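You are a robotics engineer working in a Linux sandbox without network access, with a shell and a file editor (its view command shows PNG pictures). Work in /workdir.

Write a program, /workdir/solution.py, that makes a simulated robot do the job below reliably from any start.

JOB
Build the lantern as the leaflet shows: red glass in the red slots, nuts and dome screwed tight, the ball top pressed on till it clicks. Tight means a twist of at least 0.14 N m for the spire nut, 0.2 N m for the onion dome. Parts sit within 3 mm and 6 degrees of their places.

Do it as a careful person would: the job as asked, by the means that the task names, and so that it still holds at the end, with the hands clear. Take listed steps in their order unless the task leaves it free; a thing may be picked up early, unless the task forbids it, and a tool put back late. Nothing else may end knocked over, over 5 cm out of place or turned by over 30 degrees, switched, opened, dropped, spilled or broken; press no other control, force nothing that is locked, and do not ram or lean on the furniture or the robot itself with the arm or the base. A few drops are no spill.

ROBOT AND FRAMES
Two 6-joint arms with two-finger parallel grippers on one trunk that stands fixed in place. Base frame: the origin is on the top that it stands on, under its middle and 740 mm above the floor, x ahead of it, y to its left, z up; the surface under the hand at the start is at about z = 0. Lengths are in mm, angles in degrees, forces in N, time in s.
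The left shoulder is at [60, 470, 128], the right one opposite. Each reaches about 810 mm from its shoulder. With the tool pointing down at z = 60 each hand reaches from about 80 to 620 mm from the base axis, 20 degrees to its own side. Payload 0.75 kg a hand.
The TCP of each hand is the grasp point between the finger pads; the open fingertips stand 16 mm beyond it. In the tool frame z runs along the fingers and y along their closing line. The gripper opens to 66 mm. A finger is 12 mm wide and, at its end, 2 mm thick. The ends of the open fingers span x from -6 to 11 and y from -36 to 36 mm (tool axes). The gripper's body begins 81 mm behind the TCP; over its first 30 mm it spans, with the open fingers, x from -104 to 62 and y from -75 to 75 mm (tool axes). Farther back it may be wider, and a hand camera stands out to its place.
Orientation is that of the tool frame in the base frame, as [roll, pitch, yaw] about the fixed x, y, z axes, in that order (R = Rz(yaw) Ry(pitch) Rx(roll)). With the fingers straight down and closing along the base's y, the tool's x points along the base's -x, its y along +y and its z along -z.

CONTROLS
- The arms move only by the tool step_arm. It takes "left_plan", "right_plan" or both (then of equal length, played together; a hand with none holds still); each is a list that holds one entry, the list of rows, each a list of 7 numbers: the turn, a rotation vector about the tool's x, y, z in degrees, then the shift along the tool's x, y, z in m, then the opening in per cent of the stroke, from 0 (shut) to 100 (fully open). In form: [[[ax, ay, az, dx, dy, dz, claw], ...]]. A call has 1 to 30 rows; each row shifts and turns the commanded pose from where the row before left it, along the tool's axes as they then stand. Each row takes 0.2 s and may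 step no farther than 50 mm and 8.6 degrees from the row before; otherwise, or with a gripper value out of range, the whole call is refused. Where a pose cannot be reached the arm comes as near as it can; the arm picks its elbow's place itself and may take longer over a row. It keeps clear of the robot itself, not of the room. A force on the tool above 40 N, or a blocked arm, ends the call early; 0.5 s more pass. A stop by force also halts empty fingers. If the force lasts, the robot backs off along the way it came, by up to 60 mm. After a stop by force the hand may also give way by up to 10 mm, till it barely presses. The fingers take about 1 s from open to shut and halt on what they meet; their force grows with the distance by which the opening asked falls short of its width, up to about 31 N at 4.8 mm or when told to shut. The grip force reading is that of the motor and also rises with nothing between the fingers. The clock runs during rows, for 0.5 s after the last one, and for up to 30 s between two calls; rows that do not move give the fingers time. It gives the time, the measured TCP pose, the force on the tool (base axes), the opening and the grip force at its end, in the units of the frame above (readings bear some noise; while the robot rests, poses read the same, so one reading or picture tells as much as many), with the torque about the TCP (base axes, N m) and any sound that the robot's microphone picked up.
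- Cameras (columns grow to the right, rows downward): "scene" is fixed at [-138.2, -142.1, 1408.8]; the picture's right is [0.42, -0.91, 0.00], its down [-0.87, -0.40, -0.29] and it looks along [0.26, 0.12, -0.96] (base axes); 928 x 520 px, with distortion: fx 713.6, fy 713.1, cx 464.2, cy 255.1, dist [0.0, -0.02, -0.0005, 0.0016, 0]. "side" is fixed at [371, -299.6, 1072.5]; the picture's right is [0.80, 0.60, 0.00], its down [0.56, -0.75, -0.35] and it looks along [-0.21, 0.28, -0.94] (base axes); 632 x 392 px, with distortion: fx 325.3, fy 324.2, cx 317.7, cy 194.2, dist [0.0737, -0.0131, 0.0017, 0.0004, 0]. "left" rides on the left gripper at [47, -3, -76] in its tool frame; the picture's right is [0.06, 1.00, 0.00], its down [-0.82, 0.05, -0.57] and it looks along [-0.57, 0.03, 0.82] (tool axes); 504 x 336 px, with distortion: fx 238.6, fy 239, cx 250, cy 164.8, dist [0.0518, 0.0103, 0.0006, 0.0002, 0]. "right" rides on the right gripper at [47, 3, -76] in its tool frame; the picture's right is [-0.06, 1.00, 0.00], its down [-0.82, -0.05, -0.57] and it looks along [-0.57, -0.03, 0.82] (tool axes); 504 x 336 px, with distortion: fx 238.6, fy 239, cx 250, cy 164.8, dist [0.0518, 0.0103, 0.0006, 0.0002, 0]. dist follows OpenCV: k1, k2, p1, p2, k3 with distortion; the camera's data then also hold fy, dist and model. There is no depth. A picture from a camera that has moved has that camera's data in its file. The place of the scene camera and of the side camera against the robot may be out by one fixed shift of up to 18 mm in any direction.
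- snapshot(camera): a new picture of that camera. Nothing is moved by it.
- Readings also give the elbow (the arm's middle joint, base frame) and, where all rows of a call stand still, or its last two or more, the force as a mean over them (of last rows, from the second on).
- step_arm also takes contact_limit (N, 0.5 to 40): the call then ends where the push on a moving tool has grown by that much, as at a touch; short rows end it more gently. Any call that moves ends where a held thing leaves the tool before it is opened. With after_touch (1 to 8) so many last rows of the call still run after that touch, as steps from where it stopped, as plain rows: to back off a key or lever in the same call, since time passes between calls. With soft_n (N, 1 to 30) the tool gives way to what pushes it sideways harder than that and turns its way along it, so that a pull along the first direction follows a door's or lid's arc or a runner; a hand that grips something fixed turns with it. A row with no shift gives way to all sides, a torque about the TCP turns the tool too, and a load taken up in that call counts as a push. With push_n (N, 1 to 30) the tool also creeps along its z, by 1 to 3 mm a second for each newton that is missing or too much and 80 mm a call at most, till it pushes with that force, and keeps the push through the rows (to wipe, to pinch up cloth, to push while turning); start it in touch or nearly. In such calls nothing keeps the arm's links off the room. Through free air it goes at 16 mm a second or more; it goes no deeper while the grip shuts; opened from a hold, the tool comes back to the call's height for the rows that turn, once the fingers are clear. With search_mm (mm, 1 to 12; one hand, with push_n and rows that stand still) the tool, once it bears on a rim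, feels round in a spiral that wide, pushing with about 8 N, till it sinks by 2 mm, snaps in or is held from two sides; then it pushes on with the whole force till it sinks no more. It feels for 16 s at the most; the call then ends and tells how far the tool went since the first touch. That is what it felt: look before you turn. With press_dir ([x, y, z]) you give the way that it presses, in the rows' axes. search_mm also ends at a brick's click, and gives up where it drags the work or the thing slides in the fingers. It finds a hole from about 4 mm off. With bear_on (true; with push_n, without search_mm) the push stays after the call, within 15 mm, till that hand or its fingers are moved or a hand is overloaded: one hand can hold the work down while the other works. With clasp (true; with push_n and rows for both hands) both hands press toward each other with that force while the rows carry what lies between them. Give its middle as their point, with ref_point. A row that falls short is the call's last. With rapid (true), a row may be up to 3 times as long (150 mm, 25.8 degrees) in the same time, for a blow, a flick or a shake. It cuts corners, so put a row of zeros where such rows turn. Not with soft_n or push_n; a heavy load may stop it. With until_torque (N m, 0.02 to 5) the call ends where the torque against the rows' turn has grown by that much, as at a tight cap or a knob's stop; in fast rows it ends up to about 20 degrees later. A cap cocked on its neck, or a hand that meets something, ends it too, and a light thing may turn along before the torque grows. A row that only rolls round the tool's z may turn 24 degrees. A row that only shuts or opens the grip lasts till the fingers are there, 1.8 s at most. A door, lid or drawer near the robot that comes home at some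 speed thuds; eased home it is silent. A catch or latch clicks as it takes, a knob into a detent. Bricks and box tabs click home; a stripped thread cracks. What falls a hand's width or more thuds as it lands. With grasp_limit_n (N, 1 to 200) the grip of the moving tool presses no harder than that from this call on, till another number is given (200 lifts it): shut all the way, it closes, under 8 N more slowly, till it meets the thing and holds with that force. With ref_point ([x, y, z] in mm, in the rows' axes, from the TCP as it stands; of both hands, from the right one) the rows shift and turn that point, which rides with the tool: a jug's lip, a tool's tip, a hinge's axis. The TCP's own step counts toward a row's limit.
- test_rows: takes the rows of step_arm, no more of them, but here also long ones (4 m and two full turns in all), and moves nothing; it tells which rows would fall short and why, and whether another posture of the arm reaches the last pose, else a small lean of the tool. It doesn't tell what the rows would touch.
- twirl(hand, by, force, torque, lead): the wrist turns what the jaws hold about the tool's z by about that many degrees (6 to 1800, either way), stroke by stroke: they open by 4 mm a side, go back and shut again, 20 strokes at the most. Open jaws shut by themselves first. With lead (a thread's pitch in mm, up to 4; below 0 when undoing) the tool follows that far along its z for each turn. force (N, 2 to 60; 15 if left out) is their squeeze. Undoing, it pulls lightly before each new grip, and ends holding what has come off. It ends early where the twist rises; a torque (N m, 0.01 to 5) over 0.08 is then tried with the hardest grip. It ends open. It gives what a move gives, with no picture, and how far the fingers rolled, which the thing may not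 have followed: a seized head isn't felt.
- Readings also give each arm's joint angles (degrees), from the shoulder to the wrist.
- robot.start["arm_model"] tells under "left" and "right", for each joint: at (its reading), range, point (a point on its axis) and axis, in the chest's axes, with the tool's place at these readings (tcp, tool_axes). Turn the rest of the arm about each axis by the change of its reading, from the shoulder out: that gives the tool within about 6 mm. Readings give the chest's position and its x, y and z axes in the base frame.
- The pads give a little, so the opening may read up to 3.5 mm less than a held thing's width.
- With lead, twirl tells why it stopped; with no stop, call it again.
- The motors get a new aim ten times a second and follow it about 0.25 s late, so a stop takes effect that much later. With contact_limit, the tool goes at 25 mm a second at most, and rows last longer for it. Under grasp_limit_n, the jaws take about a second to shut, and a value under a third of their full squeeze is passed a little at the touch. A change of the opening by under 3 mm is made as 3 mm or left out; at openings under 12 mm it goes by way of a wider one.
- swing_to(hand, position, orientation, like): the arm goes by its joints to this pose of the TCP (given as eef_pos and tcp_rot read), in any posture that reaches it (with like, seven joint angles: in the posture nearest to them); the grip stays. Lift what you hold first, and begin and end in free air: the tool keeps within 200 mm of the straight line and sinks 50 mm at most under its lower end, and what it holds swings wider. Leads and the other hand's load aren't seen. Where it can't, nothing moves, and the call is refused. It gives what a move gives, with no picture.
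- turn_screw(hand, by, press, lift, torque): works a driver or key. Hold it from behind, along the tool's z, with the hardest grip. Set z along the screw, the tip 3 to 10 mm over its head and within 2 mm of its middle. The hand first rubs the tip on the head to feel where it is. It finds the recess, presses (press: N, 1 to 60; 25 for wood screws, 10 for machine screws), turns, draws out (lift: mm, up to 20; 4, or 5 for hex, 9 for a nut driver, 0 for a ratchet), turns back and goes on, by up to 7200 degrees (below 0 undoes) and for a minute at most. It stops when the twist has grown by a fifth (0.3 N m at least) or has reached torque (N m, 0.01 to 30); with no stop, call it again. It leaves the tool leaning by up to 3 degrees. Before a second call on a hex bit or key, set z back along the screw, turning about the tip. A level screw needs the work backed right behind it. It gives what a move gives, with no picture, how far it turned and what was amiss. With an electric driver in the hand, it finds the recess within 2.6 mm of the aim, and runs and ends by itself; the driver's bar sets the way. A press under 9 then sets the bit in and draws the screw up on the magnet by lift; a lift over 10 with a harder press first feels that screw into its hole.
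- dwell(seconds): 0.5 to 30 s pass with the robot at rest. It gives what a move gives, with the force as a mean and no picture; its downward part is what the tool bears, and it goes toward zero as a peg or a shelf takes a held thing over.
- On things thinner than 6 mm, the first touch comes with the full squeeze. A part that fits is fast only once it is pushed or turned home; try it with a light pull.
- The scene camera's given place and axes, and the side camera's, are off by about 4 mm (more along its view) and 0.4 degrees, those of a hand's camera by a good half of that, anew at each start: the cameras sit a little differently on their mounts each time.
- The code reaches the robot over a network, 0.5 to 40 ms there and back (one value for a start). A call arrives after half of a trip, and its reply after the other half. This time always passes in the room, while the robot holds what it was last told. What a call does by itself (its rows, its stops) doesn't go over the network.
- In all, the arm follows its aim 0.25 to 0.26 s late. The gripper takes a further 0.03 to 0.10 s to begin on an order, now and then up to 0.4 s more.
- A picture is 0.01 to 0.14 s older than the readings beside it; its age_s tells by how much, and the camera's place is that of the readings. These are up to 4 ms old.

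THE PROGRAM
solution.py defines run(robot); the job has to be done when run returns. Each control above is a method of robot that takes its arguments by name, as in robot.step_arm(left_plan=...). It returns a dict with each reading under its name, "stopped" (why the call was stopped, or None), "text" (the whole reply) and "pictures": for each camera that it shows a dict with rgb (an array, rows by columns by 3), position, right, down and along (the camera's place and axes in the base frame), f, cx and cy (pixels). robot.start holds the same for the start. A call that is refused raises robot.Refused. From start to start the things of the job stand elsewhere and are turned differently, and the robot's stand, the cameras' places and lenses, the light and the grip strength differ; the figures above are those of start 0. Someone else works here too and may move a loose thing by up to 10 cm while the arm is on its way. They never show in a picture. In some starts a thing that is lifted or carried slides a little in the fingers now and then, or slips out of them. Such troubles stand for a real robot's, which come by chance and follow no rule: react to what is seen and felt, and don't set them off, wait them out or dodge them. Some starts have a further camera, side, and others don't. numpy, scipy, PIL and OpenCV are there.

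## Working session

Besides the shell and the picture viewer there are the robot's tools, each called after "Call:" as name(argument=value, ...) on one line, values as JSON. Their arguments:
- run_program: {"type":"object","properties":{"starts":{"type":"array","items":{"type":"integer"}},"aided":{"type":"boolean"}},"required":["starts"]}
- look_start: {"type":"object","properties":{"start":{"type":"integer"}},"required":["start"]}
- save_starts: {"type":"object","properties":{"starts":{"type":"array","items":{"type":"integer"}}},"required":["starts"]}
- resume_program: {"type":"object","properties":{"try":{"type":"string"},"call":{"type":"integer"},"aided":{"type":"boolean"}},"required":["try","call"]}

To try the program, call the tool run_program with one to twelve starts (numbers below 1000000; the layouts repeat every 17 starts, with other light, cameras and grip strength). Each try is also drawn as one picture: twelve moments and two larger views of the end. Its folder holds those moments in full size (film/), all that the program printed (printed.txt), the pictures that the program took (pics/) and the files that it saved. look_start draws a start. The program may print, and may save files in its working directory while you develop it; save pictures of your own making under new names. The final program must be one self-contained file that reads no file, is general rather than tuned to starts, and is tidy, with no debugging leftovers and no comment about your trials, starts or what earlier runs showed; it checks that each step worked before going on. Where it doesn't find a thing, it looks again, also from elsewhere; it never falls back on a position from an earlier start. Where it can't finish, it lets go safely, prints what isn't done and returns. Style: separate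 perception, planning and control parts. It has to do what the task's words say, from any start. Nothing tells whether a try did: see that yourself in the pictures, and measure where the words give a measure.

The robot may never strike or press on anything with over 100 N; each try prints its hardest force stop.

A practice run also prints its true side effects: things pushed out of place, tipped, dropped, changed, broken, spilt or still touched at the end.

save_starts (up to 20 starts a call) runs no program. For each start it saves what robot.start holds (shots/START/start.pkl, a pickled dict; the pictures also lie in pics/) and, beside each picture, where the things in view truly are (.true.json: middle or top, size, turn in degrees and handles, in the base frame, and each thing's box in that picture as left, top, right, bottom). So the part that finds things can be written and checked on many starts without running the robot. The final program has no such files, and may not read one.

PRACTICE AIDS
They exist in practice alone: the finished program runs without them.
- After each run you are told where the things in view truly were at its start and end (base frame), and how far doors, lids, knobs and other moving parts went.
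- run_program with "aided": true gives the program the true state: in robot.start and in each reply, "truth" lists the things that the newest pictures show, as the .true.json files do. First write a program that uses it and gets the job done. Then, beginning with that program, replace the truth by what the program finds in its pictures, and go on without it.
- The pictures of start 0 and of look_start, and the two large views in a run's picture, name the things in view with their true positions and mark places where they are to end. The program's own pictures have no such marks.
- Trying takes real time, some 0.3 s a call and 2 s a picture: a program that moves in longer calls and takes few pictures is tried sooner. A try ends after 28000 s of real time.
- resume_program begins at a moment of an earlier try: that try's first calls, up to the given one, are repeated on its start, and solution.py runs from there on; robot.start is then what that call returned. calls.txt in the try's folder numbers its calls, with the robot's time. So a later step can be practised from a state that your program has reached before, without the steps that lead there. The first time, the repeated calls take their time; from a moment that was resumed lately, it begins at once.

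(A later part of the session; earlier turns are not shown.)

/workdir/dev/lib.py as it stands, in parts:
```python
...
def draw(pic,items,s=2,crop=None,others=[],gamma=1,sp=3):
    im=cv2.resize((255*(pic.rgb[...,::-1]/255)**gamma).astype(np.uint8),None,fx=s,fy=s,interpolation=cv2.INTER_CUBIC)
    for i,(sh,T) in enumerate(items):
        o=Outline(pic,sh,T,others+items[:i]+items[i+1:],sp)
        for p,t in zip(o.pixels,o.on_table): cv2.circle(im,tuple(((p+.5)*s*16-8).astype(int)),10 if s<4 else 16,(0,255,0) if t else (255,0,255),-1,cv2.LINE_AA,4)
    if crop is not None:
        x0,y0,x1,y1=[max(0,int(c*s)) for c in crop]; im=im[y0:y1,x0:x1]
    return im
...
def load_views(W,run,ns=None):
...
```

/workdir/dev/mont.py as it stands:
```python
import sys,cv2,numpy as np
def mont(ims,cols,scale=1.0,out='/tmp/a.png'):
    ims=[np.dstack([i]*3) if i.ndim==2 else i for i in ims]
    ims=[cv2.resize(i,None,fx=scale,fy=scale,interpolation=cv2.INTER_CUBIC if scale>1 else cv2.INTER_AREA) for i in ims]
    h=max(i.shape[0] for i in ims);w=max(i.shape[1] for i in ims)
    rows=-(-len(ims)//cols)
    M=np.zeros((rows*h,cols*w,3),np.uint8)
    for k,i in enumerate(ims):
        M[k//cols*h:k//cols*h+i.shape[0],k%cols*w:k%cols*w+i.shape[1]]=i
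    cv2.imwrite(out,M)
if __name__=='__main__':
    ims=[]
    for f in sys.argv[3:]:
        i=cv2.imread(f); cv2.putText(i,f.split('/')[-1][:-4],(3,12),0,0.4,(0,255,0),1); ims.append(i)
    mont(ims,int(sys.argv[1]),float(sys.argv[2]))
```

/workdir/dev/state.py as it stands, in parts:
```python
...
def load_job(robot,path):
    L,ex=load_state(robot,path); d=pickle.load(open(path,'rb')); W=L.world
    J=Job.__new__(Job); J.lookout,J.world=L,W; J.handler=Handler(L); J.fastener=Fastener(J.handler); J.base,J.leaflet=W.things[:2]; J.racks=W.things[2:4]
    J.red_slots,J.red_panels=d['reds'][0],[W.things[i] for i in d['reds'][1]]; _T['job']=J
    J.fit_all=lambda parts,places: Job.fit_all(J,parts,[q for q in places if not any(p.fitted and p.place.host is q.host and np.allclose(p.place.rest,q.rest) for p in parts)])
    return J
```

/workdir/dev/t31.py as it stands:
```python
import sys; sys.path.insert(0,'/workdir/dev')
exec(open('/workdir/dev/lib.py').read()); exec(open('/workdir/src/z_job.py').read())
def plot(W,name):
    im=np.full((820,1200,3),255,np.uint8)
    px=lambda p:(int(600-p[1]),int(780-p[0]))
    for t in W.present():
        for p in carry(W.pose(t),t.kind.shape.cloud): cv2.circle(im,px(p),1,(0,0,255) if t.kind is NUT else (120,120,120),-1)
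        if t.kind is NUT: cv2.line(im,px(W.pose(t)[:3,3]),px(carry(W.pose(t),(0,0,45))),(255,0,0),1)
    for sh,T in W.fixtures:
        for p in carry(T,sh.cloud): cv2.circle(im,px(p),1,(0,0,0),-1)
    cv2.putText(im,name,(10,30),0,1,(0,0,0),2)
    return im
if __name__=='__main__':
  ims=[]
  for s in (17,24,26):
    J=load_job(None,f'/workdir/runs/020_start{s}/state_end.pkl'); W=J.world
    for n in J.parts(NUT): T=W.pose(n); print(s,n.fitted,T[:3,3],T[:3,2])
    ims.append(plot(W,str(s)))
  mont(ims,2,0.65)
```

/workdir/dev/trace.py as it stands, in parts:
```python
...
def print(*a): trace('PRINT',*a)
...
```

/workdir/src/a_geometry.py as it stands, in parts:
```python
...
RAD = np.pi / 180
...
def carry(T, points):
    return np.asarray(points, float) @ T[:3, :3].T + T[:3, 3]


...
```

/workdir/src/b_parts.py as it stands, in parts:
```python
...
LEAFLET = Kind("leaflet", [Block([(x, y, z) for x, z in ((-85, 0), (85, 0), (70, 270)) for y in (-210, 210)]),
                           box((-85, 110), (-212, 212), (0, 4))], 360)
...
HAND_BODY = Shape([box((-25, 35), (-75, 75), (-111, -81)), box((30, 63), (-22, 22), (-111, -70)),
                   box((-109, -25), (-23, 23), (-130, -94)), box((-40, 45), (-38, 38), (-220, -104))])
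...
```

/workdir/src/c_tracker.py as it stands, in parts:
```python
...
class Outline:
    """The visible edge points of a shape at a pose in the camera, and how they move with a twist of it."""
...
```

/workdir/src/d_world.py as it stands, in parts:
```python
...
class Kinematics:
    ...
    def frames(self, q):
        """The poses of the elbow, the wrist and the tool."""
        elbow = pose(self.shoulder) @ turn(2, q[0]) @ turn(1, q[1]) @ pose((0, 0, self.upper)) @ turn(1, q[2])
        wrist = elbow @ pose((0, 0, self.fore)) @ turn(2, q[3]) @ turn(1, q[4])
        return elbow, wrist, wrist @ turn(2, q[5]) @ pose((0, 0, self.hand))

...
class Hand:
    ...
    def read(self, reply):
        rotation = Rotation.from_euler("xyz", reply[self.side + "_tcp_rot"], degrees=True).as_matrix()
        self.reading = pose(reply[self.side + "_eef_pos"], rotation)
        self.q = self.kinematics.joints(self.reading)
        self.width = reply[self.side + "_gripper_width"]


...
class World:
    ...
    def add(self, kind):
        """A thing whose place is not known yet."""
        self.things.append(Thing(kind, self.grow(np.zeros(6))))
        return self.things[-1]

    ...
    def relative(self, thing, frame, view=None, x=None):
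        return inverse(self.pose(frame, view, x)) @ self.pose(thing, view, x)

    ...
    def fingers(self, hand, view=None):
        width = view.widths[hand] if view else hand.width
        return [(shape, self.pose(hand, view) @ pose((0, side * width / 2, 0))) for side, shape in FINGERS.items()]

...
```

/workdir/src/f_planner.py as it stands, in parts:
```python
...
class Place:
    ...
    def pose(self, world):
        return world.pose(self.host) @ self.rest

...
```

```bash
cd /workdir && export OMP_NUM_THREADS=1 OPENBLAS_NUM_THREADS=1 && cat > dev/top2.py <<'EOF'
"""python3 dev/top2.py RUN STATE: top view of the state -> /tmp/top.png"""
exec(open('/workdir/dev/t31.py').read().split("if __name__")[0])
J=load_job(None,f'/workdir/runs/{sys.argv[1]}/state_{sys.argv[2]}.pkl'); W=J.world
im=plot(W,sys.argv[1]); px=lambda p:(int(600-p[1]),int(780-p[0]))
for h in W.hands.values():
    for sh,T in W.fingers(h)+[(HAND_BODY,W.pose(h))]:
        for p in carry(T,sh.cloud)[::3]: cv2.circle(im,px(p),1,(0,160,0),-1)
    e,w,t=h.kinematics.frames(h.q); cv2.polylines(im,[np.array([px(p) for p in(h.kinematics.shoulder,e[:3,3],w[:3,3],t[:3,3])])],False,(0,120,255),2); print(h.side,h.q,'tool',t[:3,3],'z axis',t[:3,2],'body low',carry(t,HAND_BODY.cloud)[:,2].min())
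cv2.imwrite(sys.argv[3] if len(sys.argv)>3 else '/tmp/top.png',im)
EOF
python3 dev/top2.py 025_start33 trouble592 /tmp/t1.png; python3 dev/top2.py 025_start35 trouble678 /tmp/t2.png; ls runs/025_start33/film runs/025_start33/pics | head -20 | tr '\n' ' '; python3 dev/mont.py 2 0.7 /tmp/t1.png /tmp/t2.png runs/025_start33/f0591_nut.jpg runs/025_start35/f0677_nut.jpg
```

```text
left [-45.54  60.6   36.66   3.55  80.62 -40.6 ] tool [469.   70.6  41.2] z axis [ 0.07  0.02 -1.  ] body low 106.23699506956945
right [  0.58  -7.96  77.5   -2.03 110.45   2.38] tool [ 298.7 -474.2  336.2] z axis [ 0.   -0.03 -1.  ] body low 405.379635893905
left [  1.64  -9.38  78.43  -2.57 111.56  -0.2 ] tool [288.3 468.3 337.5] z axis [-0.01 -0.04 -1.  ] body low 406.82770298416636
right [  -7.28   43.61   84.09   53.23   65.75 -121.29] tool [ 521.5 -381.8   29.6] z axis [ 0.08  0.73 -0.68] body low 31.830011574886935
runs/025_start33/film: 00_0s.png 01_36s.png 02_72s.png 03_117s.png 04_195s.png 05_257s.png 06_360s.png 07_445s.png 08_610s.png 09_860s.png 10_961s.png 11_1121s.png  runs/025_start33/pics: 000_left.json 000_left.png 000_right.json 000_right.png 000_scene.json 
```

View /tmp/a.png

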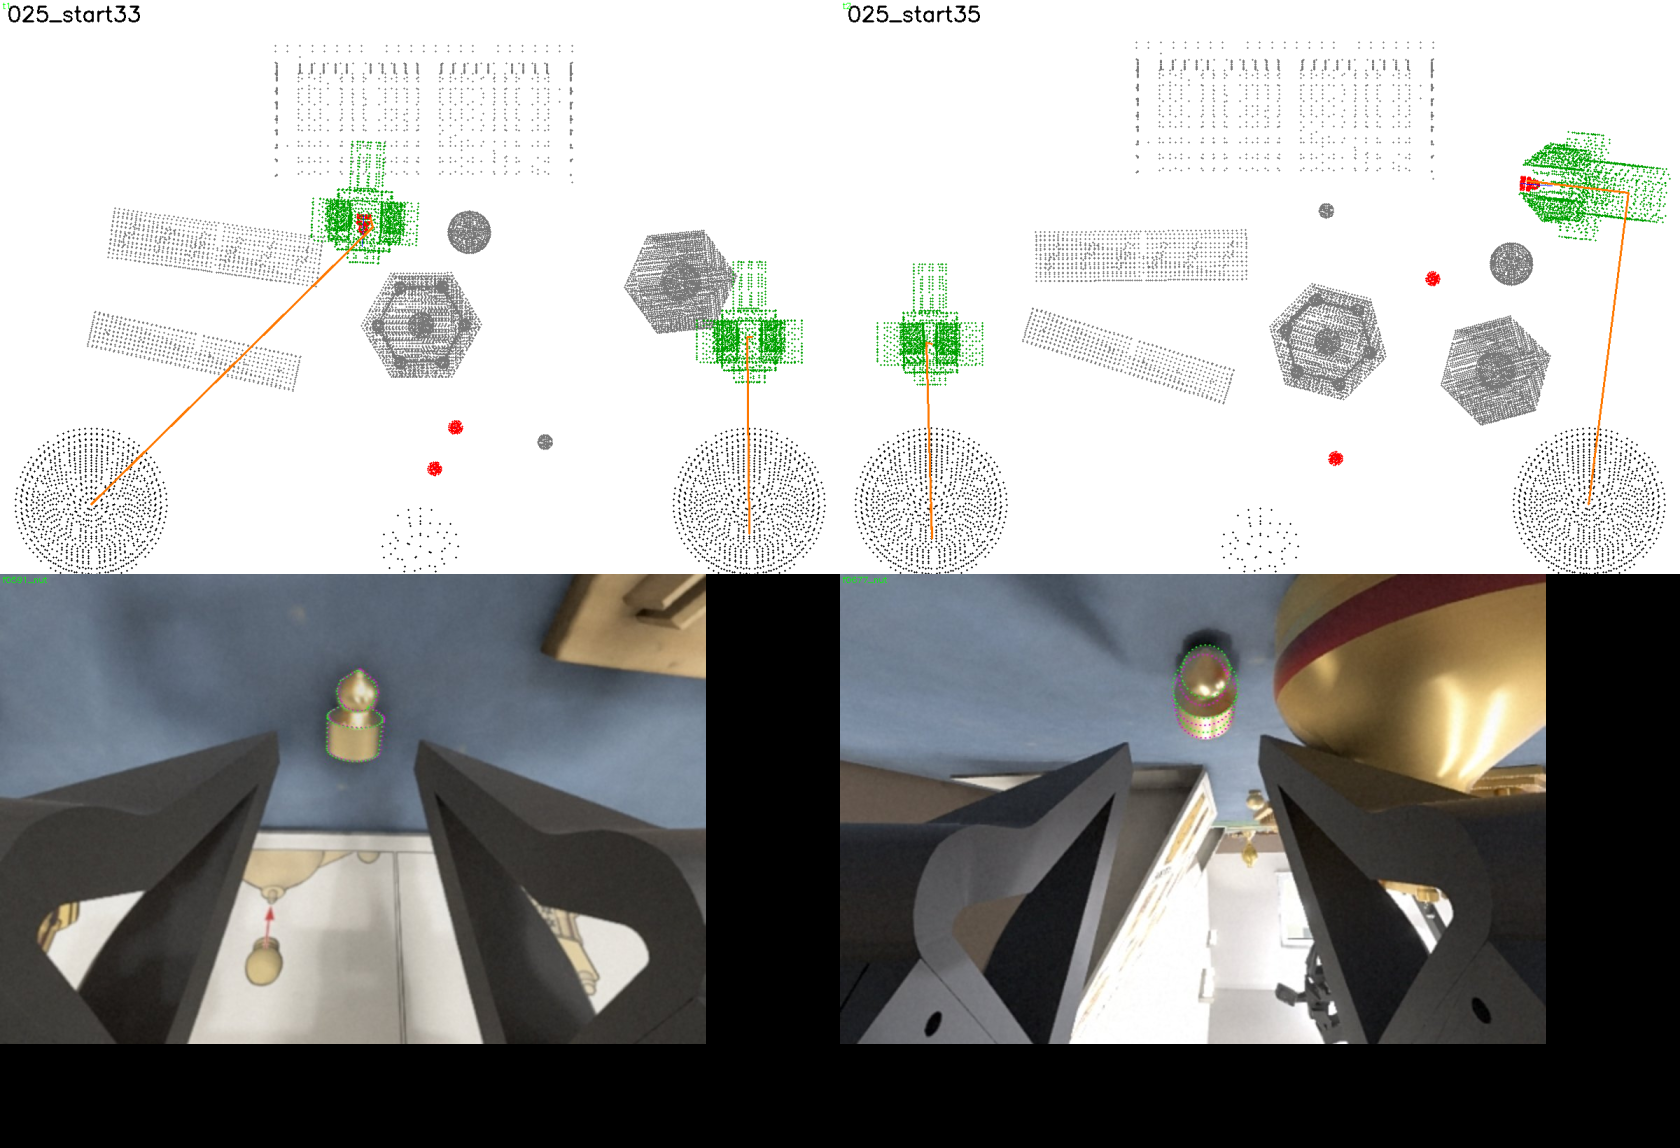

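```bash
cd /workdir && export OMP_NUM_THREADS=1 OPENBLAS_NUM_THREADS=1 && cat > dev/t51.py <<'EOF'
exec(open('/workdir/dev/t31.py').read().split("if __name__")[0])
rows=[]
for D in sorted(glob.glob('/workdir/runs/02[05]_start*')):
    J=load_job(None,D+'/state_end.pkl') if '33' not in D[-2:] else load_job(None,D+'/state_found.pkl'); W=J.world
    for n,name,k,o in pickle.load(open(D+'/log.pkl','rb')):
        for s,h in W.hands.items():
            if s+'_plan' in k and o[s+'_eef_pos'][2]<70:
                h.read(o)
                if h.q is None: continue
                T=W.pose(h); d=-T[2,:3]
                rows.append((np.arctan2(d[0],d[2])/RAD,d[1],T[2,3],carry(T,HAND_BODY.cloud)[:,2].min(),o[s+'_force'][2],int(D[-2:]),n,h.q[4]))
R=np.array(rows)
for a in range(-60,70,6):
    m=R[(R[:,0]>=a)&(R[:,0]<a+6)]
    if len(m) and abs(a)>25:
        m=m[np.argsort(m[:,3])]; seen=set(); out=[]
        for r in m:
            if r[5] not in seen: seen.add(r[5]); out.append(f'{int(r[5])}:{int(r[6])} tcp{r[2]:.0f} body{r[3]:.0f} F{r[4]:.0f}')
        print(a,len(m),out[:6])
EOF
python3 dev/t51.py; grep -h "FOUND leaflet" runs/025_*/trace.txt | cut -d']' -f2- | tr '\n' ';'; python3 - <<'EOF'
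import json,glob
for s in range(17):
    for f in glob.glob(f'/workdir/shots/{s}/pics/*.true.json'):
        t=[t for t in json.load(open(f))['things'] if 'leaflet' in t['name']]
        if t: print(s,t[0]); break
EOF
```

```text
-54 49 ['41:208 tcp21 body-6 F30', '39:575 tcp22 body-6 F34', '35:627 tcp23 body-5 F8', '31:190 tcp24 body-4 F24']
-48 10 ['33:549 tcp33 body27 F4']
-42 507 ['17:617 tcp14 body13 F9', '19:546 tcp13 body13 F2', '39:652 tcp14 body15 F4', '26:538 tcp15 body15 F4', '38:680 tcp14 body15 F5', '25:554 tcp14 body15 F4']
-36 15 ['34:175 tcp15 body36 F7', '41:629 tcp15 body38 F5']
30 147 ['24:648 tcp19 body45 F6', '18:655 tcp19 body46 F5', '35:637 tcp19 body46 F5', '38:595 tcp19 body46 F0', '23:807 tcp19 body46 F4', '34:592 tcp19 body47 F6']
36 154 ['25:585 tcp18 body34 F8', '39:565 tcp19 body34 F5', '29:516 tcp18 body35 F2', '34:579 tcp19 body36 F4', '19:581 tcp18 body36 F0', '32:525 tcp19 body36 F6']
42 160 ['40:151 tcp18 body18 F4', '23:510 tcp18 body18 F-1', '25:545 tcp18 body18 F5', '32:551 tcp18 body18 F6', '26:529 tcp19 body19 F4', '22:628 tcp19 body19 F6']
48 41 ['40:604 tcp18 body11 F2', '27:562 tcp21 body14 F5', '31:181 tcp19 body17 F4', '35:614 tcp19 body18 F6', '22:629 tcp49 body48 F-8', '28:561 tcp65 body64 F3']
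54 9 ['34:187 tcp18 body6 F4']
 FOUND leaflet False [622.5 -65.  135. ] 0.00 1.00; FOUND leaflet False [612.49 -20.44 135.  ] -2.00 1.00; FOUND leaflet False [617.5  -5.  135. ] 0.00 1.00; FOUND leaflet False [577.5  10.  135. ] 0.00 1.00; FOUND leaflet False [622.5 -35.  135. ] 0.00 1.00; FOUND leaflet False [612.47  29.13 135.  ] -4.00 1.00; FOUND leaflet False [632.5  30.  135. ] 0.00 1.00; FOUND leaflet False [632.49 -40.44 135.  ] -2.00 1.00; FOUND leaflet False [637.5 -35.  135. ] 0.00 1.00; FOUND leaflet False [632.5 -20.  135. ] 0.00 1.00; FOUND leaflet False [577.49  -0.44 135.  ] -2.00 1.00; FOUND leaflet False [567.5   5.  135. ] 0.00 1.00;
```

View /workdir/runs/025_start33/film/09_860s.png

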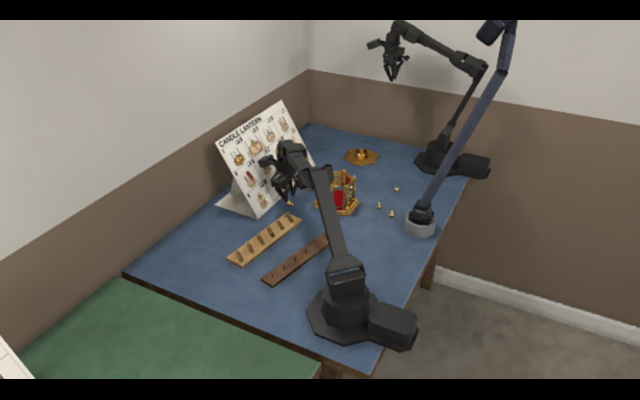

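```bash
cd /workdir && export OMP_NUM_THREADS=1 OPENBLAS_NUM_THREADS=1 && awk -F'[][ ]' '$2>=556 && $2<=584' runs/025_start39/trace.txt | cut -c1-170 | grep -v "fit [0-9]* \(base\|roof\)\|CHECKP\|PRINT"; sed -n 80,100p dev/lib.py; cat > dev/t52.py <<'EOF'
exec(open('/workdir/dev/t31.py').read().split("if __name__")[0])
J=load_job(None,'/workdir/runs/025_start33/state_found.pkl'); W=J.world
V=load_views(W,'025_start33'); ims=[]
V=V.values() if isinstance(V,dict) else V
S=[(len(Outline(v.picture,LEAFLET.shape,W.relative(J.leaflet,v.hand.camera,v),[]).pixels),i,v) for i,v in enumerate(V) if i<40]
for _,i,v in sorted(S,key=lambda s:-s[0])[:6]: ims.append(draw(v.picture,[(LEAFLET.shape,W.relative(J.leaflet,v.hand.camera,v))],s=2))
mont(ims,3,0.55)
EOF
python3 dev/t52.py
```

```text
[556 731s] identify [140.13 114.41  10.  ] [('nut', (1.17), 0), ('ball', (1.07), 1), ('nut', (0.91), 1)]
[556 731s] fit 554 nut match 0.31 n 73 cost 2.37 d [0.9  0.55 0.03 0.48 0.01 0.08]
[556 731s] fit 556 nut match 0.33 n 80 cost 2.09 d [-0.61 -0.54  0.37 -0.48 -0.04 -0.07]
[556 731s] move nut left 8.48 tilt 52.00 grip 8 19 5 direct False [140.   115.     1.98]
[558 741s] fit 558 nut match 0.38 n 79 cost 8.91 d [ 0.05  0.83  0.51  3.33 -0.01  0.03]
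[559 743s] settle 18 [-0.17  0.9  -0.7   0.23 -0.01 -0.09] [0. 0. 0. 0. 0. 0.]
[560 744s] settle 8 [ 1.32 -0.75  0.96 -0.23 -0.26  0.  ] [ 0.12 -0.63  0.35 -0.07  0.    0.06]
[561 744s] fit 561 nut match 0.52 n 101 cost 10.42 d [0.67 0.38 1.74 0.9  0.39 0.04]
[562 745s] settle 4 [ 1.15 -0.4   0.83 -0.13 -0.07  0.28] [ 0.12 -0.63  0.35 -0.07  0.    0.06]
[563 745s] settle 0.50 [ 1.19 -0.98  0.63 -0.19 -0.36  0.16] [-0.69 -0.35 -0.07 -0.03  0.02 -0.12]
[564 746s] settle 0.10 [-0.09  0.15 -0.88 -0.13 -0.44  0.15] [-1.52  0.33 -0.38  0.03  0.13 -0.21]
[565 747s] gripped nut 17.80 33.00 [0.0, 1.0, 5.4]
[566 748s] lifted 17.80 [133.69 110.29  42.1 ]
[568 754s] settle 12.00 [-0.59 -0.14  1.03 -0.42  0.15  0.27] [0. 0. 0. 0. 0. 0.]
[569 754s] fit 569 nut match 0.53 n 79 cost 4.48 d [-1.88  0.08 -0.91 -0.14 12.34 -0.03] LOOSE
[569 754s] held 17.80 [-1.88  0.05 -0.9  -0.13 12.34 -0.03]
[570 755s] settle 8.50 [-1.91 -0.59  0.92 -0.44  0.58  0.01] [0. 0. 0. 0. 0. 0.]
[571 756s] settle 5.50 [-1.86 -0.77  2.4  -0.34  0.2  -0.11] [ 1.34  0.41 -0.46  0.13 -0.17 -0.01]
[572 756s] settle 3.00 [-1.44 -2.84  4.83 -0.21  0.2  -0.85] [ 2.64  0.95 -1.66  0.23 -0.24  0.06]
[573 757s] settle 2.60 [-1.38 -2.88  4.73 -0.4   0.29 -0.89] [ 3.65  2.94 -4.08  0.3  -0.3   0.57]
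[574 758s] settle 2.20 [-1.28 -2.36  4.31 -0.41  0.39 -0.69] [ 4.62  4.95 -6.44  0.41 -0.38  1.11]
[575 758s] settle 1.80 [-1.28 -2.37  4.31 -0.47  0.39 -0.67] [ 5.52  6.61 -8.59  0.54 -0.5   1.52]
[576 759s] settle 1.40 [-1.39 -2.26  4.2  -0.48  0.49 -0.57] [  6.42   8.   -10.     0.68  -0.61   1.93]
[577 760s] REPLY step_arm stopped in row 1 (left hand): the force on the tool passed its limit at 43 N (the readings are from after the stop); the commanded pose is now t
[578 761s] sink -2 reached 7.09 [-1.6  -1.96  9.09 -0.48  0.49 -0.57] [0.2, 0.9, 8.6]
[581 763s] fit 581 nut match 0.66 n 72 cost 8.54 d [-7.2  -1.77 -0.08 -0.06 -0.04 -0.02]
[581 763s] placed nut [-6.92 -1.57 -0.02 -0.03 -0.05 -0.  ]
[581 763s] move nut right 12.64 tilt 98.00 grip 8 19 5 direct False [ 358.06 -143.42    9.5 ]
[584 783s] fit 584 nut match 0.50 n 98 cost 1.78 d [ 0.32 -0.7   0.3  -0.03 -0.38 -0.04]
def load_views(W,run,ns=None):
    D=f'/workdir/runs/{run}'; V={}; hands=list(W.hands.values())
    recs=pickle.load(open(D+'/views.pkl','rb'))
    files=sorted([f for f in glob.glob(D+'/pics/*.png') if '/000_' not in f],key=lambda f:int(f.split('/')[-1].split('_')[0]))
    keep=[(h.q,h.width) for h in hands]
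    for (n,side,js),f in list(zip(recs[::-1],files[::-1]))[::-1]:
        assert f.endswith(side+'.png')
        if ns is None or n in ns:
            for H,(q,w) in zip(hands,js): H.q,H.width=q,w
            v=View(hands,W.hands[side],loadpic(f)); v.n=n; V[n]=v
    for h,(q,w) in zip(hands,keep): h.q,h.width=q,w
    return V
def crop_at(W,v,t,r=28,s=7,shape=None,T=None,dots=True):
    T=W.relative(t,v.hand.camera,v) if T is None else T; sh=shape or t.kind.shape; c=v.picture.project(carry(T,sh.centre)[None])[0]
    return draw(v.picture,[(sh,T)] if dots else [],s,(c[0]-r,c[1]-r,c[0]+r,c[1]+r),gamma=.8)
```

View /tmp/a.png

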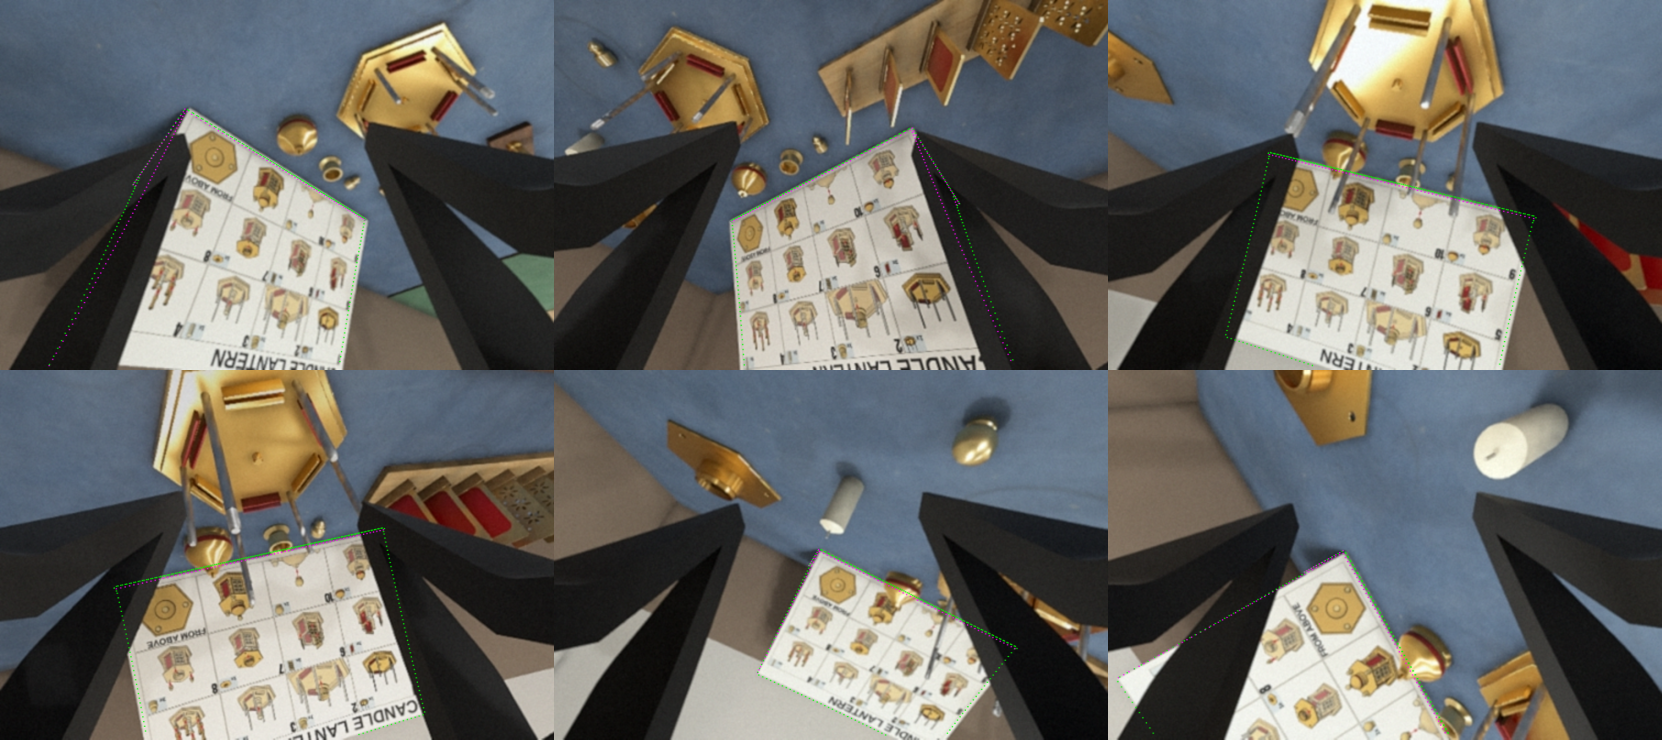

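```bash
cd /workdir && export OMP_NUM_THREADS=1 OPENBLAS_NUM_THREADS=1 && cat > dev/t53.py <<'EOF'
exec(open('/workdir/dev/t31.py').read().split("if __name__")[0])
def show(run,ns,side):
    J=load_job(None,f'/workdir/runs/{run}/state_found.pkl'); W=J.world; h=W.hands[side]
    for n,name,k,o in pickle.load(open(f'/workdir/runs/{run}/log.pkl','rb')):
        if n in ns:
            h.read(o); T=W.pose(h); e,w,_=h.kinematics.frames(h.q)
            pts=carry(T,HAND_BODY.cloud); 
            print(n,name,T[:3,3],'z',T[:3,2],'x',T[:3,0],'F',o[side+'_force'],o[side+'_joint angles'],'polegap',round(np.hypot(pts[:,0],pts[:,1]).min()),'wrist',w[:3,3].round(),'ymin',round(pts[:,1].min()))
            if 'out of' in o['text']: print([l for l in o['text'].split('\n') if 'out of' in l])
show('025_start33',range(533,553),'left')
show('025_start35',[627,669,674,675,676,678,683,685,696,697,699,700,704],'right')
EOF
python3 dev/t53.py | cut -c1-250; ls runs/025_start35/film; grep -h "out of reach" runs/0[12]*/trace.txt | cut -c1-220 | head
```

```text
534 step_arm [100.47 -65.27  40.7 ] z [-0.26 -0.7  -0.67] x [ 0.24  0.62 -0.74] F [0.4, -1.1, 4.9] [78.8, 25.7, 0.0, 106.3, 73.5, 23.2, -100.9] polegap 45 wrist [139.  71. 172.] ymin -76
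535 step_arm [100.48 -65.17  40.29] z [-0.26 -0.7  -0.67] x [ 0.24  0.63 -0.74] F [0.6, 0.7, 5.5] [78.8, 25.7, 0.0, 106.3, 73.5, 23.2, -100.9] polegap 45 wrist [139.  71. 172.] ymin -76
["left hand out of reach, approached as far as the arm can: row 1 (row 1: the arm would meet the robot's body; short by 7.0 mm and 0.0 degrees)"]
537 step_arm [100.64 -65.75  36.61] z [-0.26 -0.69 -0.68] x [ 0.25  0.63 -0.74] F [-2.1, 12.6, 4.8] [78.8, 26.2, 0.0, 105.9, 72.7, 23.2, -100.7] polegap 45 wrist [139.  69. 169.] ymin -78
538 step_arm [100.55 -65.98  36.14] z [-0.26 -0.69 -0.68] x [ 0.26  0.63 -0.74] F [-1.2, 12.2, 5.3] [78.9, 26.3, 0.0, 105.9, 72.8, 23.2, -100.9] polegap 45 wrist [139.  69. 169.] ymin -78
["left hand out of reach, approached as far as the arm can: row 1 (row 1: the arm would meet the robot's body; short by 8.0 mm and 1.0 degrees)"]
539 step_arm [102.6  -72.86 108.69] z [-0.25 -0.7  -0.67] x [ 0.27  0.61 -0.74] F [-1.0, -0.7, -8.9] [78.9, 19.3, 0.0, 101.3, 53.0, 27.3, -79.4] polegap 47 wrist [140.  64. 239.] ymin -82
540 step_arm [104.42 -66.84  90.34] z [-0.23 -0.65 -0.72] x [-0.28 -0.66  0.69] F [0.2, 2.6, 2.8] [79.2, 20.5, 0.0, 101.1, 46.2, 27.5, 106.8] polegap 46 wrist [138.  61. 231.] ymin -71
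542 step_arm [103.83 -68.1   63.76] z [-0.25 -0.65 -0.72] x [-0.28 -0.66  0.7 ] F [0.1, -1.1, 5.1] [79.0, 23.6, 0.0, 102.0, 52.9, 26.0, 98.8] polegap 47 wrist [140.  59. 204.] ymin -72
543 step_arm [103.43 -63.76  43.77] z [-0.24 -0.65 -0.72] x [-0.28 -0.66  0.69] F [1.5, -1.2, 5.9] [79.0, 25.2, 0.0, 104.0, 58.7, 24.1, 92.4] polegap 46 wrist [139.  63. 185.] ymin -68
545 step_arm [103.78 -64.17  38.59] z [-0.24 -0.65 -0.72] x [-0.28 -0.66  0.69] F [2.2, -0.9, 4.8] [79.0, 25.8, 0.0, 104.0, 60.0, 23.7, 90.9] polegap 46 wrist [139.  63. 180.] ymin -68
546 step_arm [102.36 -62.5   35.73] z [-0.24 -0.64 -0.73] x [-0.28 -0.67  0.69] F [1.4, -0.7, 3.8] [79.2, 26.0, 0.0, 104.2, 59.6, 23.7, 91.7] polegap 45 wrist [138.  63. 178.] ymin -68
547 step_arm [101.15 -61.84  34.53] z [-0.25 -0.64 -0.73] x [-0.28 -0.67  0.69] F [1.2, -1.9, 2.0] [79.3, 26.0, 0.0, 104.3, 59.4, 23.7, 91.9] polegap 44 wrist [137.  63. 177.] ymin -68
548 step_arm [ 98.74 -61.63  34.07] z [-0.25 -0.64 -0.73] x [-0.28 -0.67  0.69] F [-2.2, 4.3, 4.7] [79.5, 26.0, 0.0, 104.4, 59.8, 23.8, 91.5] polegap 42 wrist [136.  63. 177.] ymin -67
549 step_arm [ 99.19 -61.38  33.36] z [-0.26 -0.64 -0.73] x [-0.28 -0.67  0.69] F [-2.0, 9.7, 3.7] [79.3, 26.2, 0.0, 104.3, 59.6, 24.3, 91.5] polegap 43 wrist [137.  63. 176.] ymin -68
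550 step_arm [101.11 -60.62  32.39] z [-0.25 -0.63 -0.73] x [-0.27 -0.68  0.68] F [-2.9, 11.0, 3.6] [79.2, 26.2, 0.0, 104.1, 58.2, 24.3, 93.4] polegap 44 wrist [138.  63. 176.] ymin -68
551 step_arm [101.14 -61.14  33.04] z [-0.25 -0.63 -0.73] x [-0.27 -0.68  0.68] F [-2.0, 8.6, 5.0] [79.2, 26.3, 0.0, 104.1, 58.6, 24.2, 93.4] polegap 44 wrist [138.  63. 177.] ymin -68
552 step_arm [104.14 -65.77  41.14] z [-0.24 -0.63 -0.74] x [-0.27 -0.69  0.67] F [-0.9, -0.6, -10.0] [79.1, 26.0, 0.0, 102.1, 53.0, 25.3, 99.4] polegap 47 wrist [139.  56. 187.] ymin -74
627 step_arm [127.89 -98.35  22.45] z [-0.2  -0.76 -0.62] x [-0.17 -0.6   0.79] F [3.7, 12.3, 7.5] [79.8, 48.8, 0.0, 67.8, 0.1, 112.8, 4.6] polegap 74 wrist [155.  55. 146.] ymin -89
669 step_arm [ 517.48 -376.01   23.13] z [ 0.01 -0.01 -1.  ] x [ 0.07  1.   -0.01] F [8.3, 0.7, 16.1] [13.5, 29.0, 0.0, 88.5, -3.7, 59.7, 107.7] polegap 556 wrist [ 511. -362.  223.] ymin -485
675 step_arm [ 520.06 -385.52   41.19] z [ 0.06  0.75 -0.66] x [-0.03 -0.66 -0.75] F [-14.1, 2.0, 5.3] [-6.7, 32.1, 0.0, 94.1, 50.2, 67.1, -120.4] polegap 613 wrist [ 509. -523.  173.] ymin -582
676 step_arm [ 521.79 -384.82   39.65] z [ 0.07  0.75 -0.65] x [-0.03 -0.65 -0.76] F [-4.3, -0.9, 16.1] [-6.8, 32.4, 0.0, 94.3, 51.2, 66.7, -121.3] polegap 613 wrist [ 509. -524.  170.] ymin -582
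678 step_arm [ 523.51 -385.71   38.49] z [ 0.09  0.76 -0.64] x [-0.06 -0.64 -0.77] F [14.2, -4.3, 20.2] [-7.3, 32.4, 0.0, 95.2, 53.2, 65.8, -121.3] polegap 613 wrist [ 505. -527.  166.] ymin -586
683 step_arm [ 521.67 -386.82   34.15] z [ 0.06  0.64 -0.77] x [0.04 0.77 0.64] F [7.5, -2.9, 15.0] [-4.1, 30.4, 0.0, 93.9, 42.3, 62.2, 65.9] polegap 601 wrist [ 509. -502.  188.] ymin -560
685 step_arm [ 523.76 -386.45   32.65] z [ 0.06  0.65 -0.76] x [0.04 0.76 0.65] F [-9.0, 0.9, 14.6] [-4.4, 30.9, 0.0, 93.8, 43.7, 62.3, 64.6] polegap 603 wrist [ 511. -505.  184.] ymin -563
696 step_arm [ 517.78 -375.39   37.63] z [ 0.01  0.09 -1.  ] x [-0.07 -0.99 -0.09] F [2.8, -0.9, 6.2] [11.1, 27.4, 0.0, 88.4, 2.6, 60.6, -77.2] polegap 567 wrist [ 512. -381.  236.] ymin -449
697 step_arm [ 517.66 -374.16   28.43] z [ 0.01  0.09 -1.  ] x [-0.08 -0.99 -0.09] F [4.4, 0.8, 7.6] [11.1, 28.2, 0.0, 89.0, 2.9, 59.2, -77.3] polegap 566 wrist [ 512. -381.  227.] ymin -449
699 step_arm [ 518.14 -372.76   26.36] z [ 0.01  0.1  -1.  ] x [-0.07 -0.99 -0.1 ] F [3.8, 1.5, 7.9] [11.1, 28.4, 0.0, 89.1, 3.5, 58.8, -78.2] polegap 566 wrist [ 512. -381.  225.] ymin -448
700 step_arm [ 518.8  -372.02   24.43] z [ 0.02  0.1  -0.99] x [-0.07 -0.99 -0.1 ] F [6.5, 3.3, 11.8] [11.1, 28.5, 0.0, 89.5, 3.8, 57.9, -78.3] polegap 566 wrist [ 512. -381.  223.] ymin -447
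704 step_arm [ 519.22 -371.96   23.09] z [ 0.02  0.1  -0.99] x [-0.06 -0.99 -0.11] F [13.5, 9.1, 19.4] [11.1, 28.5, 0.0, 89.7, 3.8, 57.4, -78.7] polegap 566 wrist [ 511. -382.  221.] ymin -448
00_0s.png
01_37s.png
02_104s.png
03_170s.png
04_271s.png
05_375s.png
06_575s.png
07_792s.png
08_989s.png
09_1157s.png
10_1427s.png
11_1585s.png
[535 732s] REPLY step_arm left hand out of reach, approached as far as the arm can: row 1 (row 1: the arm would meet the robot's body; short by 7.0 mm and 0.0 degrees)
[538 734s] REPLY step_arm left hand out of reach, approached as far as the arm can: row 1 (row 1: the arm would meet the robot's body; short by 8.0 mm and 1.0 degrees)
[706 1108s] REPLY step_arm left hand out of reach, approached as far as the arm can: row 2 (row 2: the arm is stretched; short by 2.0 mm and 8.0 degrees)
[708 1109s] REPLY step_arm left hand out of reach, approached as far as the arm can: row 2 (row 2: the arm is stretched; short by 5.0 mm and 6.0 degrees)
[711 1112s] REPLY step_arm left hand out of reach, approached as far as the arm can: row 11 (row 11: the arm is stretched; short by 13.0 mm and 3.0 degrees)
[715 1120s] REPLY step_arm left hand out of reach, approached as far as the arm can: row 5 (row 5: the arm is stretched; short by 3.0 mm and 1.0 degrees)
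[717 1121s] REPLY step_arm left hand out of reach, approached as far as the arm can: row 1 (row 1: the arm is stretched; short by 11.0 mm and 5.0 degrees)
```

```bash
cd /workdir/runs/025_start35 && python3 ../../dev/mont.py 3 0.62 film/08_989s.png pics/000_scene.png f0672_nut.jpg f0674_nut.jpg f0684_nut.jpg f0698_nut.jpg; awk -F'[][ ]' '$2>=645 && $2<=672' trace.txt | cut -c1-150 | grep -v "fit [0-9]* \(base\|roof\)\|CHECKP\|PRINT"; grep -A0 -E "^\[[0-9]+ [0-9]+s\] (left|right) " trace.txt
```

```text
[645 876s] settle 2.60 [-0.09  0.43  0.3   0.09 -0.16 -0.07] [-0.68  0.21  0.19 -0.02  0.25 -0.16]
[646 877s] sink -2 reached 0.11 [-0.02  0.79  2.11  0.22 -0.15 -0.16] [1.2, -1.1, 8.2]
[649 880s] fit 649 nut match 0.73 n 68 cost 1.38 d [-2.68  0.18  0.23  0.05 -0.03 -0.02]
[649 880s] placed nut [-2.61  0.2   0.06  0.05 -0.02 -0.01]
[649 880s] move nut right 9.30 tilt 90.00 grip 8 19 5 direct False [ 515.9  -366.53    9.5 ]
[651 892s] fit 651 nut match 0.58 n 92 cost 1.45 d [ 0.09  0.66  0.3  -0.42 -0.32  0.02]
[652 894s] settle 18 [ 0.38 -0.72  1.66 -0.06 -0.3  -0.28] [0. 0. 0. 0. 0. 0.]
[653 894s] settle 8 [-0.23 -0.87 -0.23 -0.15  0.11 -0.06] [-0.27  0.5  -0.83  0.02  0.09  0.17]
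[654 894s] fit 654 nut match 0.73 n 113 cost 8.15 d [ 0.7   0.11  0.55  0.51  1.07 -0.06]
[655 895s] settle 4 [ 0.68  1.21  0.69  0.13 -0.41  0.06] [-0.27  0.5  -0.83  0.02  0.09  0.17]
[656 896s] settle 0.50 [-0.27  0.55  0.14  0.2  -0.06 -0.07] [-0.74 -0.35 -1.18 -0.02  0.21  0.13]
[657 898s] gripped nut 18.00 29.00 [-5.1, 1.3, 2.8]
[658 899s] lifted 18.00 [ 471.24 -464.22   42.62]
[660 902s] settle 12.00 [ 0.5  -0.28  1.57 -0.29 -0.09 -0.02] [0. 0. 0. 0. 0. 0.]
[661 902s] fit 661 nut match 0.75 n 91 cost 1.80 d [ 0.05 -0.23 -0.48 -0.16  1.49 -0.  ]
[661 902s] held 18.00 [ 0.03 -0.16 -0.42 -0.13  1.49 -0.  ]
[662 902s] settle 8.50 [ 0.38 -0.33  1.51  0.14 -0.18  0.03] [0. 0. 0. 0. 0. 0.]
[663 903s] settle 5.50 [ 0.91 -0.38  0.81 -0.1  -0.37  0.01] [-0.27  0.23 -0.76 -0.04  0.06 -0.02]
[664 904s] settle 3.00 [ 1.03 -0.3   3.09 -0.12 -0.46  0.01] [-0.9   0.49 -1.16 -0.01  0.16 -0.02]
[665 905s] settle 2.60 [ 1.47  0.23  2.05 -0.14 -0.66  0.  ] [-1.62  0.7  -2.7   0.02  0.3  -0.02]
[666 905s] settle 2.20 [ 1.49  0.36  1.78 -0.04 -0.67 -0.  ] [-2.65  0.54 -3.73  0.07  0.5  -0.03]
[667 906s] settle 1.80 [ 1.59  0.49  1.61  0.07 -0.68  0.1 ] [-3.69  0.29 -4.62  0.08  0.7  -0.02]
[668 907s] settle 1.40 [ 1.58  0.29  1.41  0.07 -0.69  0.09] [-4.8  -0.05 -5.42  0.06  0.91 -0.08]
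[669 908s] sink -2 reached 3.38 [ 2.22  0.84  5.38  0.44 -0.92 -0.12] [8.3, 0.7, 16.1]
[672 910s] fit 672 nut match 0.35 n 88 cost 2.74 d [-0.07  2.33  3.49  1.96 -0.03  0.02]
[672 910s] placed nut [-0.01  2.21  3.29  1.95 -0.02 -0.  ]
[672 910s] move nut right 6.87 tilt 42.00 grip 8 19 5 direct False [ 515.   -365.      0.33]
[98 198s] left [-1.46  0.57 -0.02  2.74 -1.36  0.44 -0.18 -0.05 -1.37  0.    0.    0.    0.    0.    0.  ] [ 0.73 -0.31 -0.98 -0.25 -0.08 -0.07]
[98 198s] right [-1.46  0.15 -0.31  2.67  2.43 -1.18  0.09 -0.33 -0.57  0.   -0.01  0.    0.03  0.02  0.02] [-1.18 -1.05 -5.67 -0.05 -0.03 -0.  ]
```

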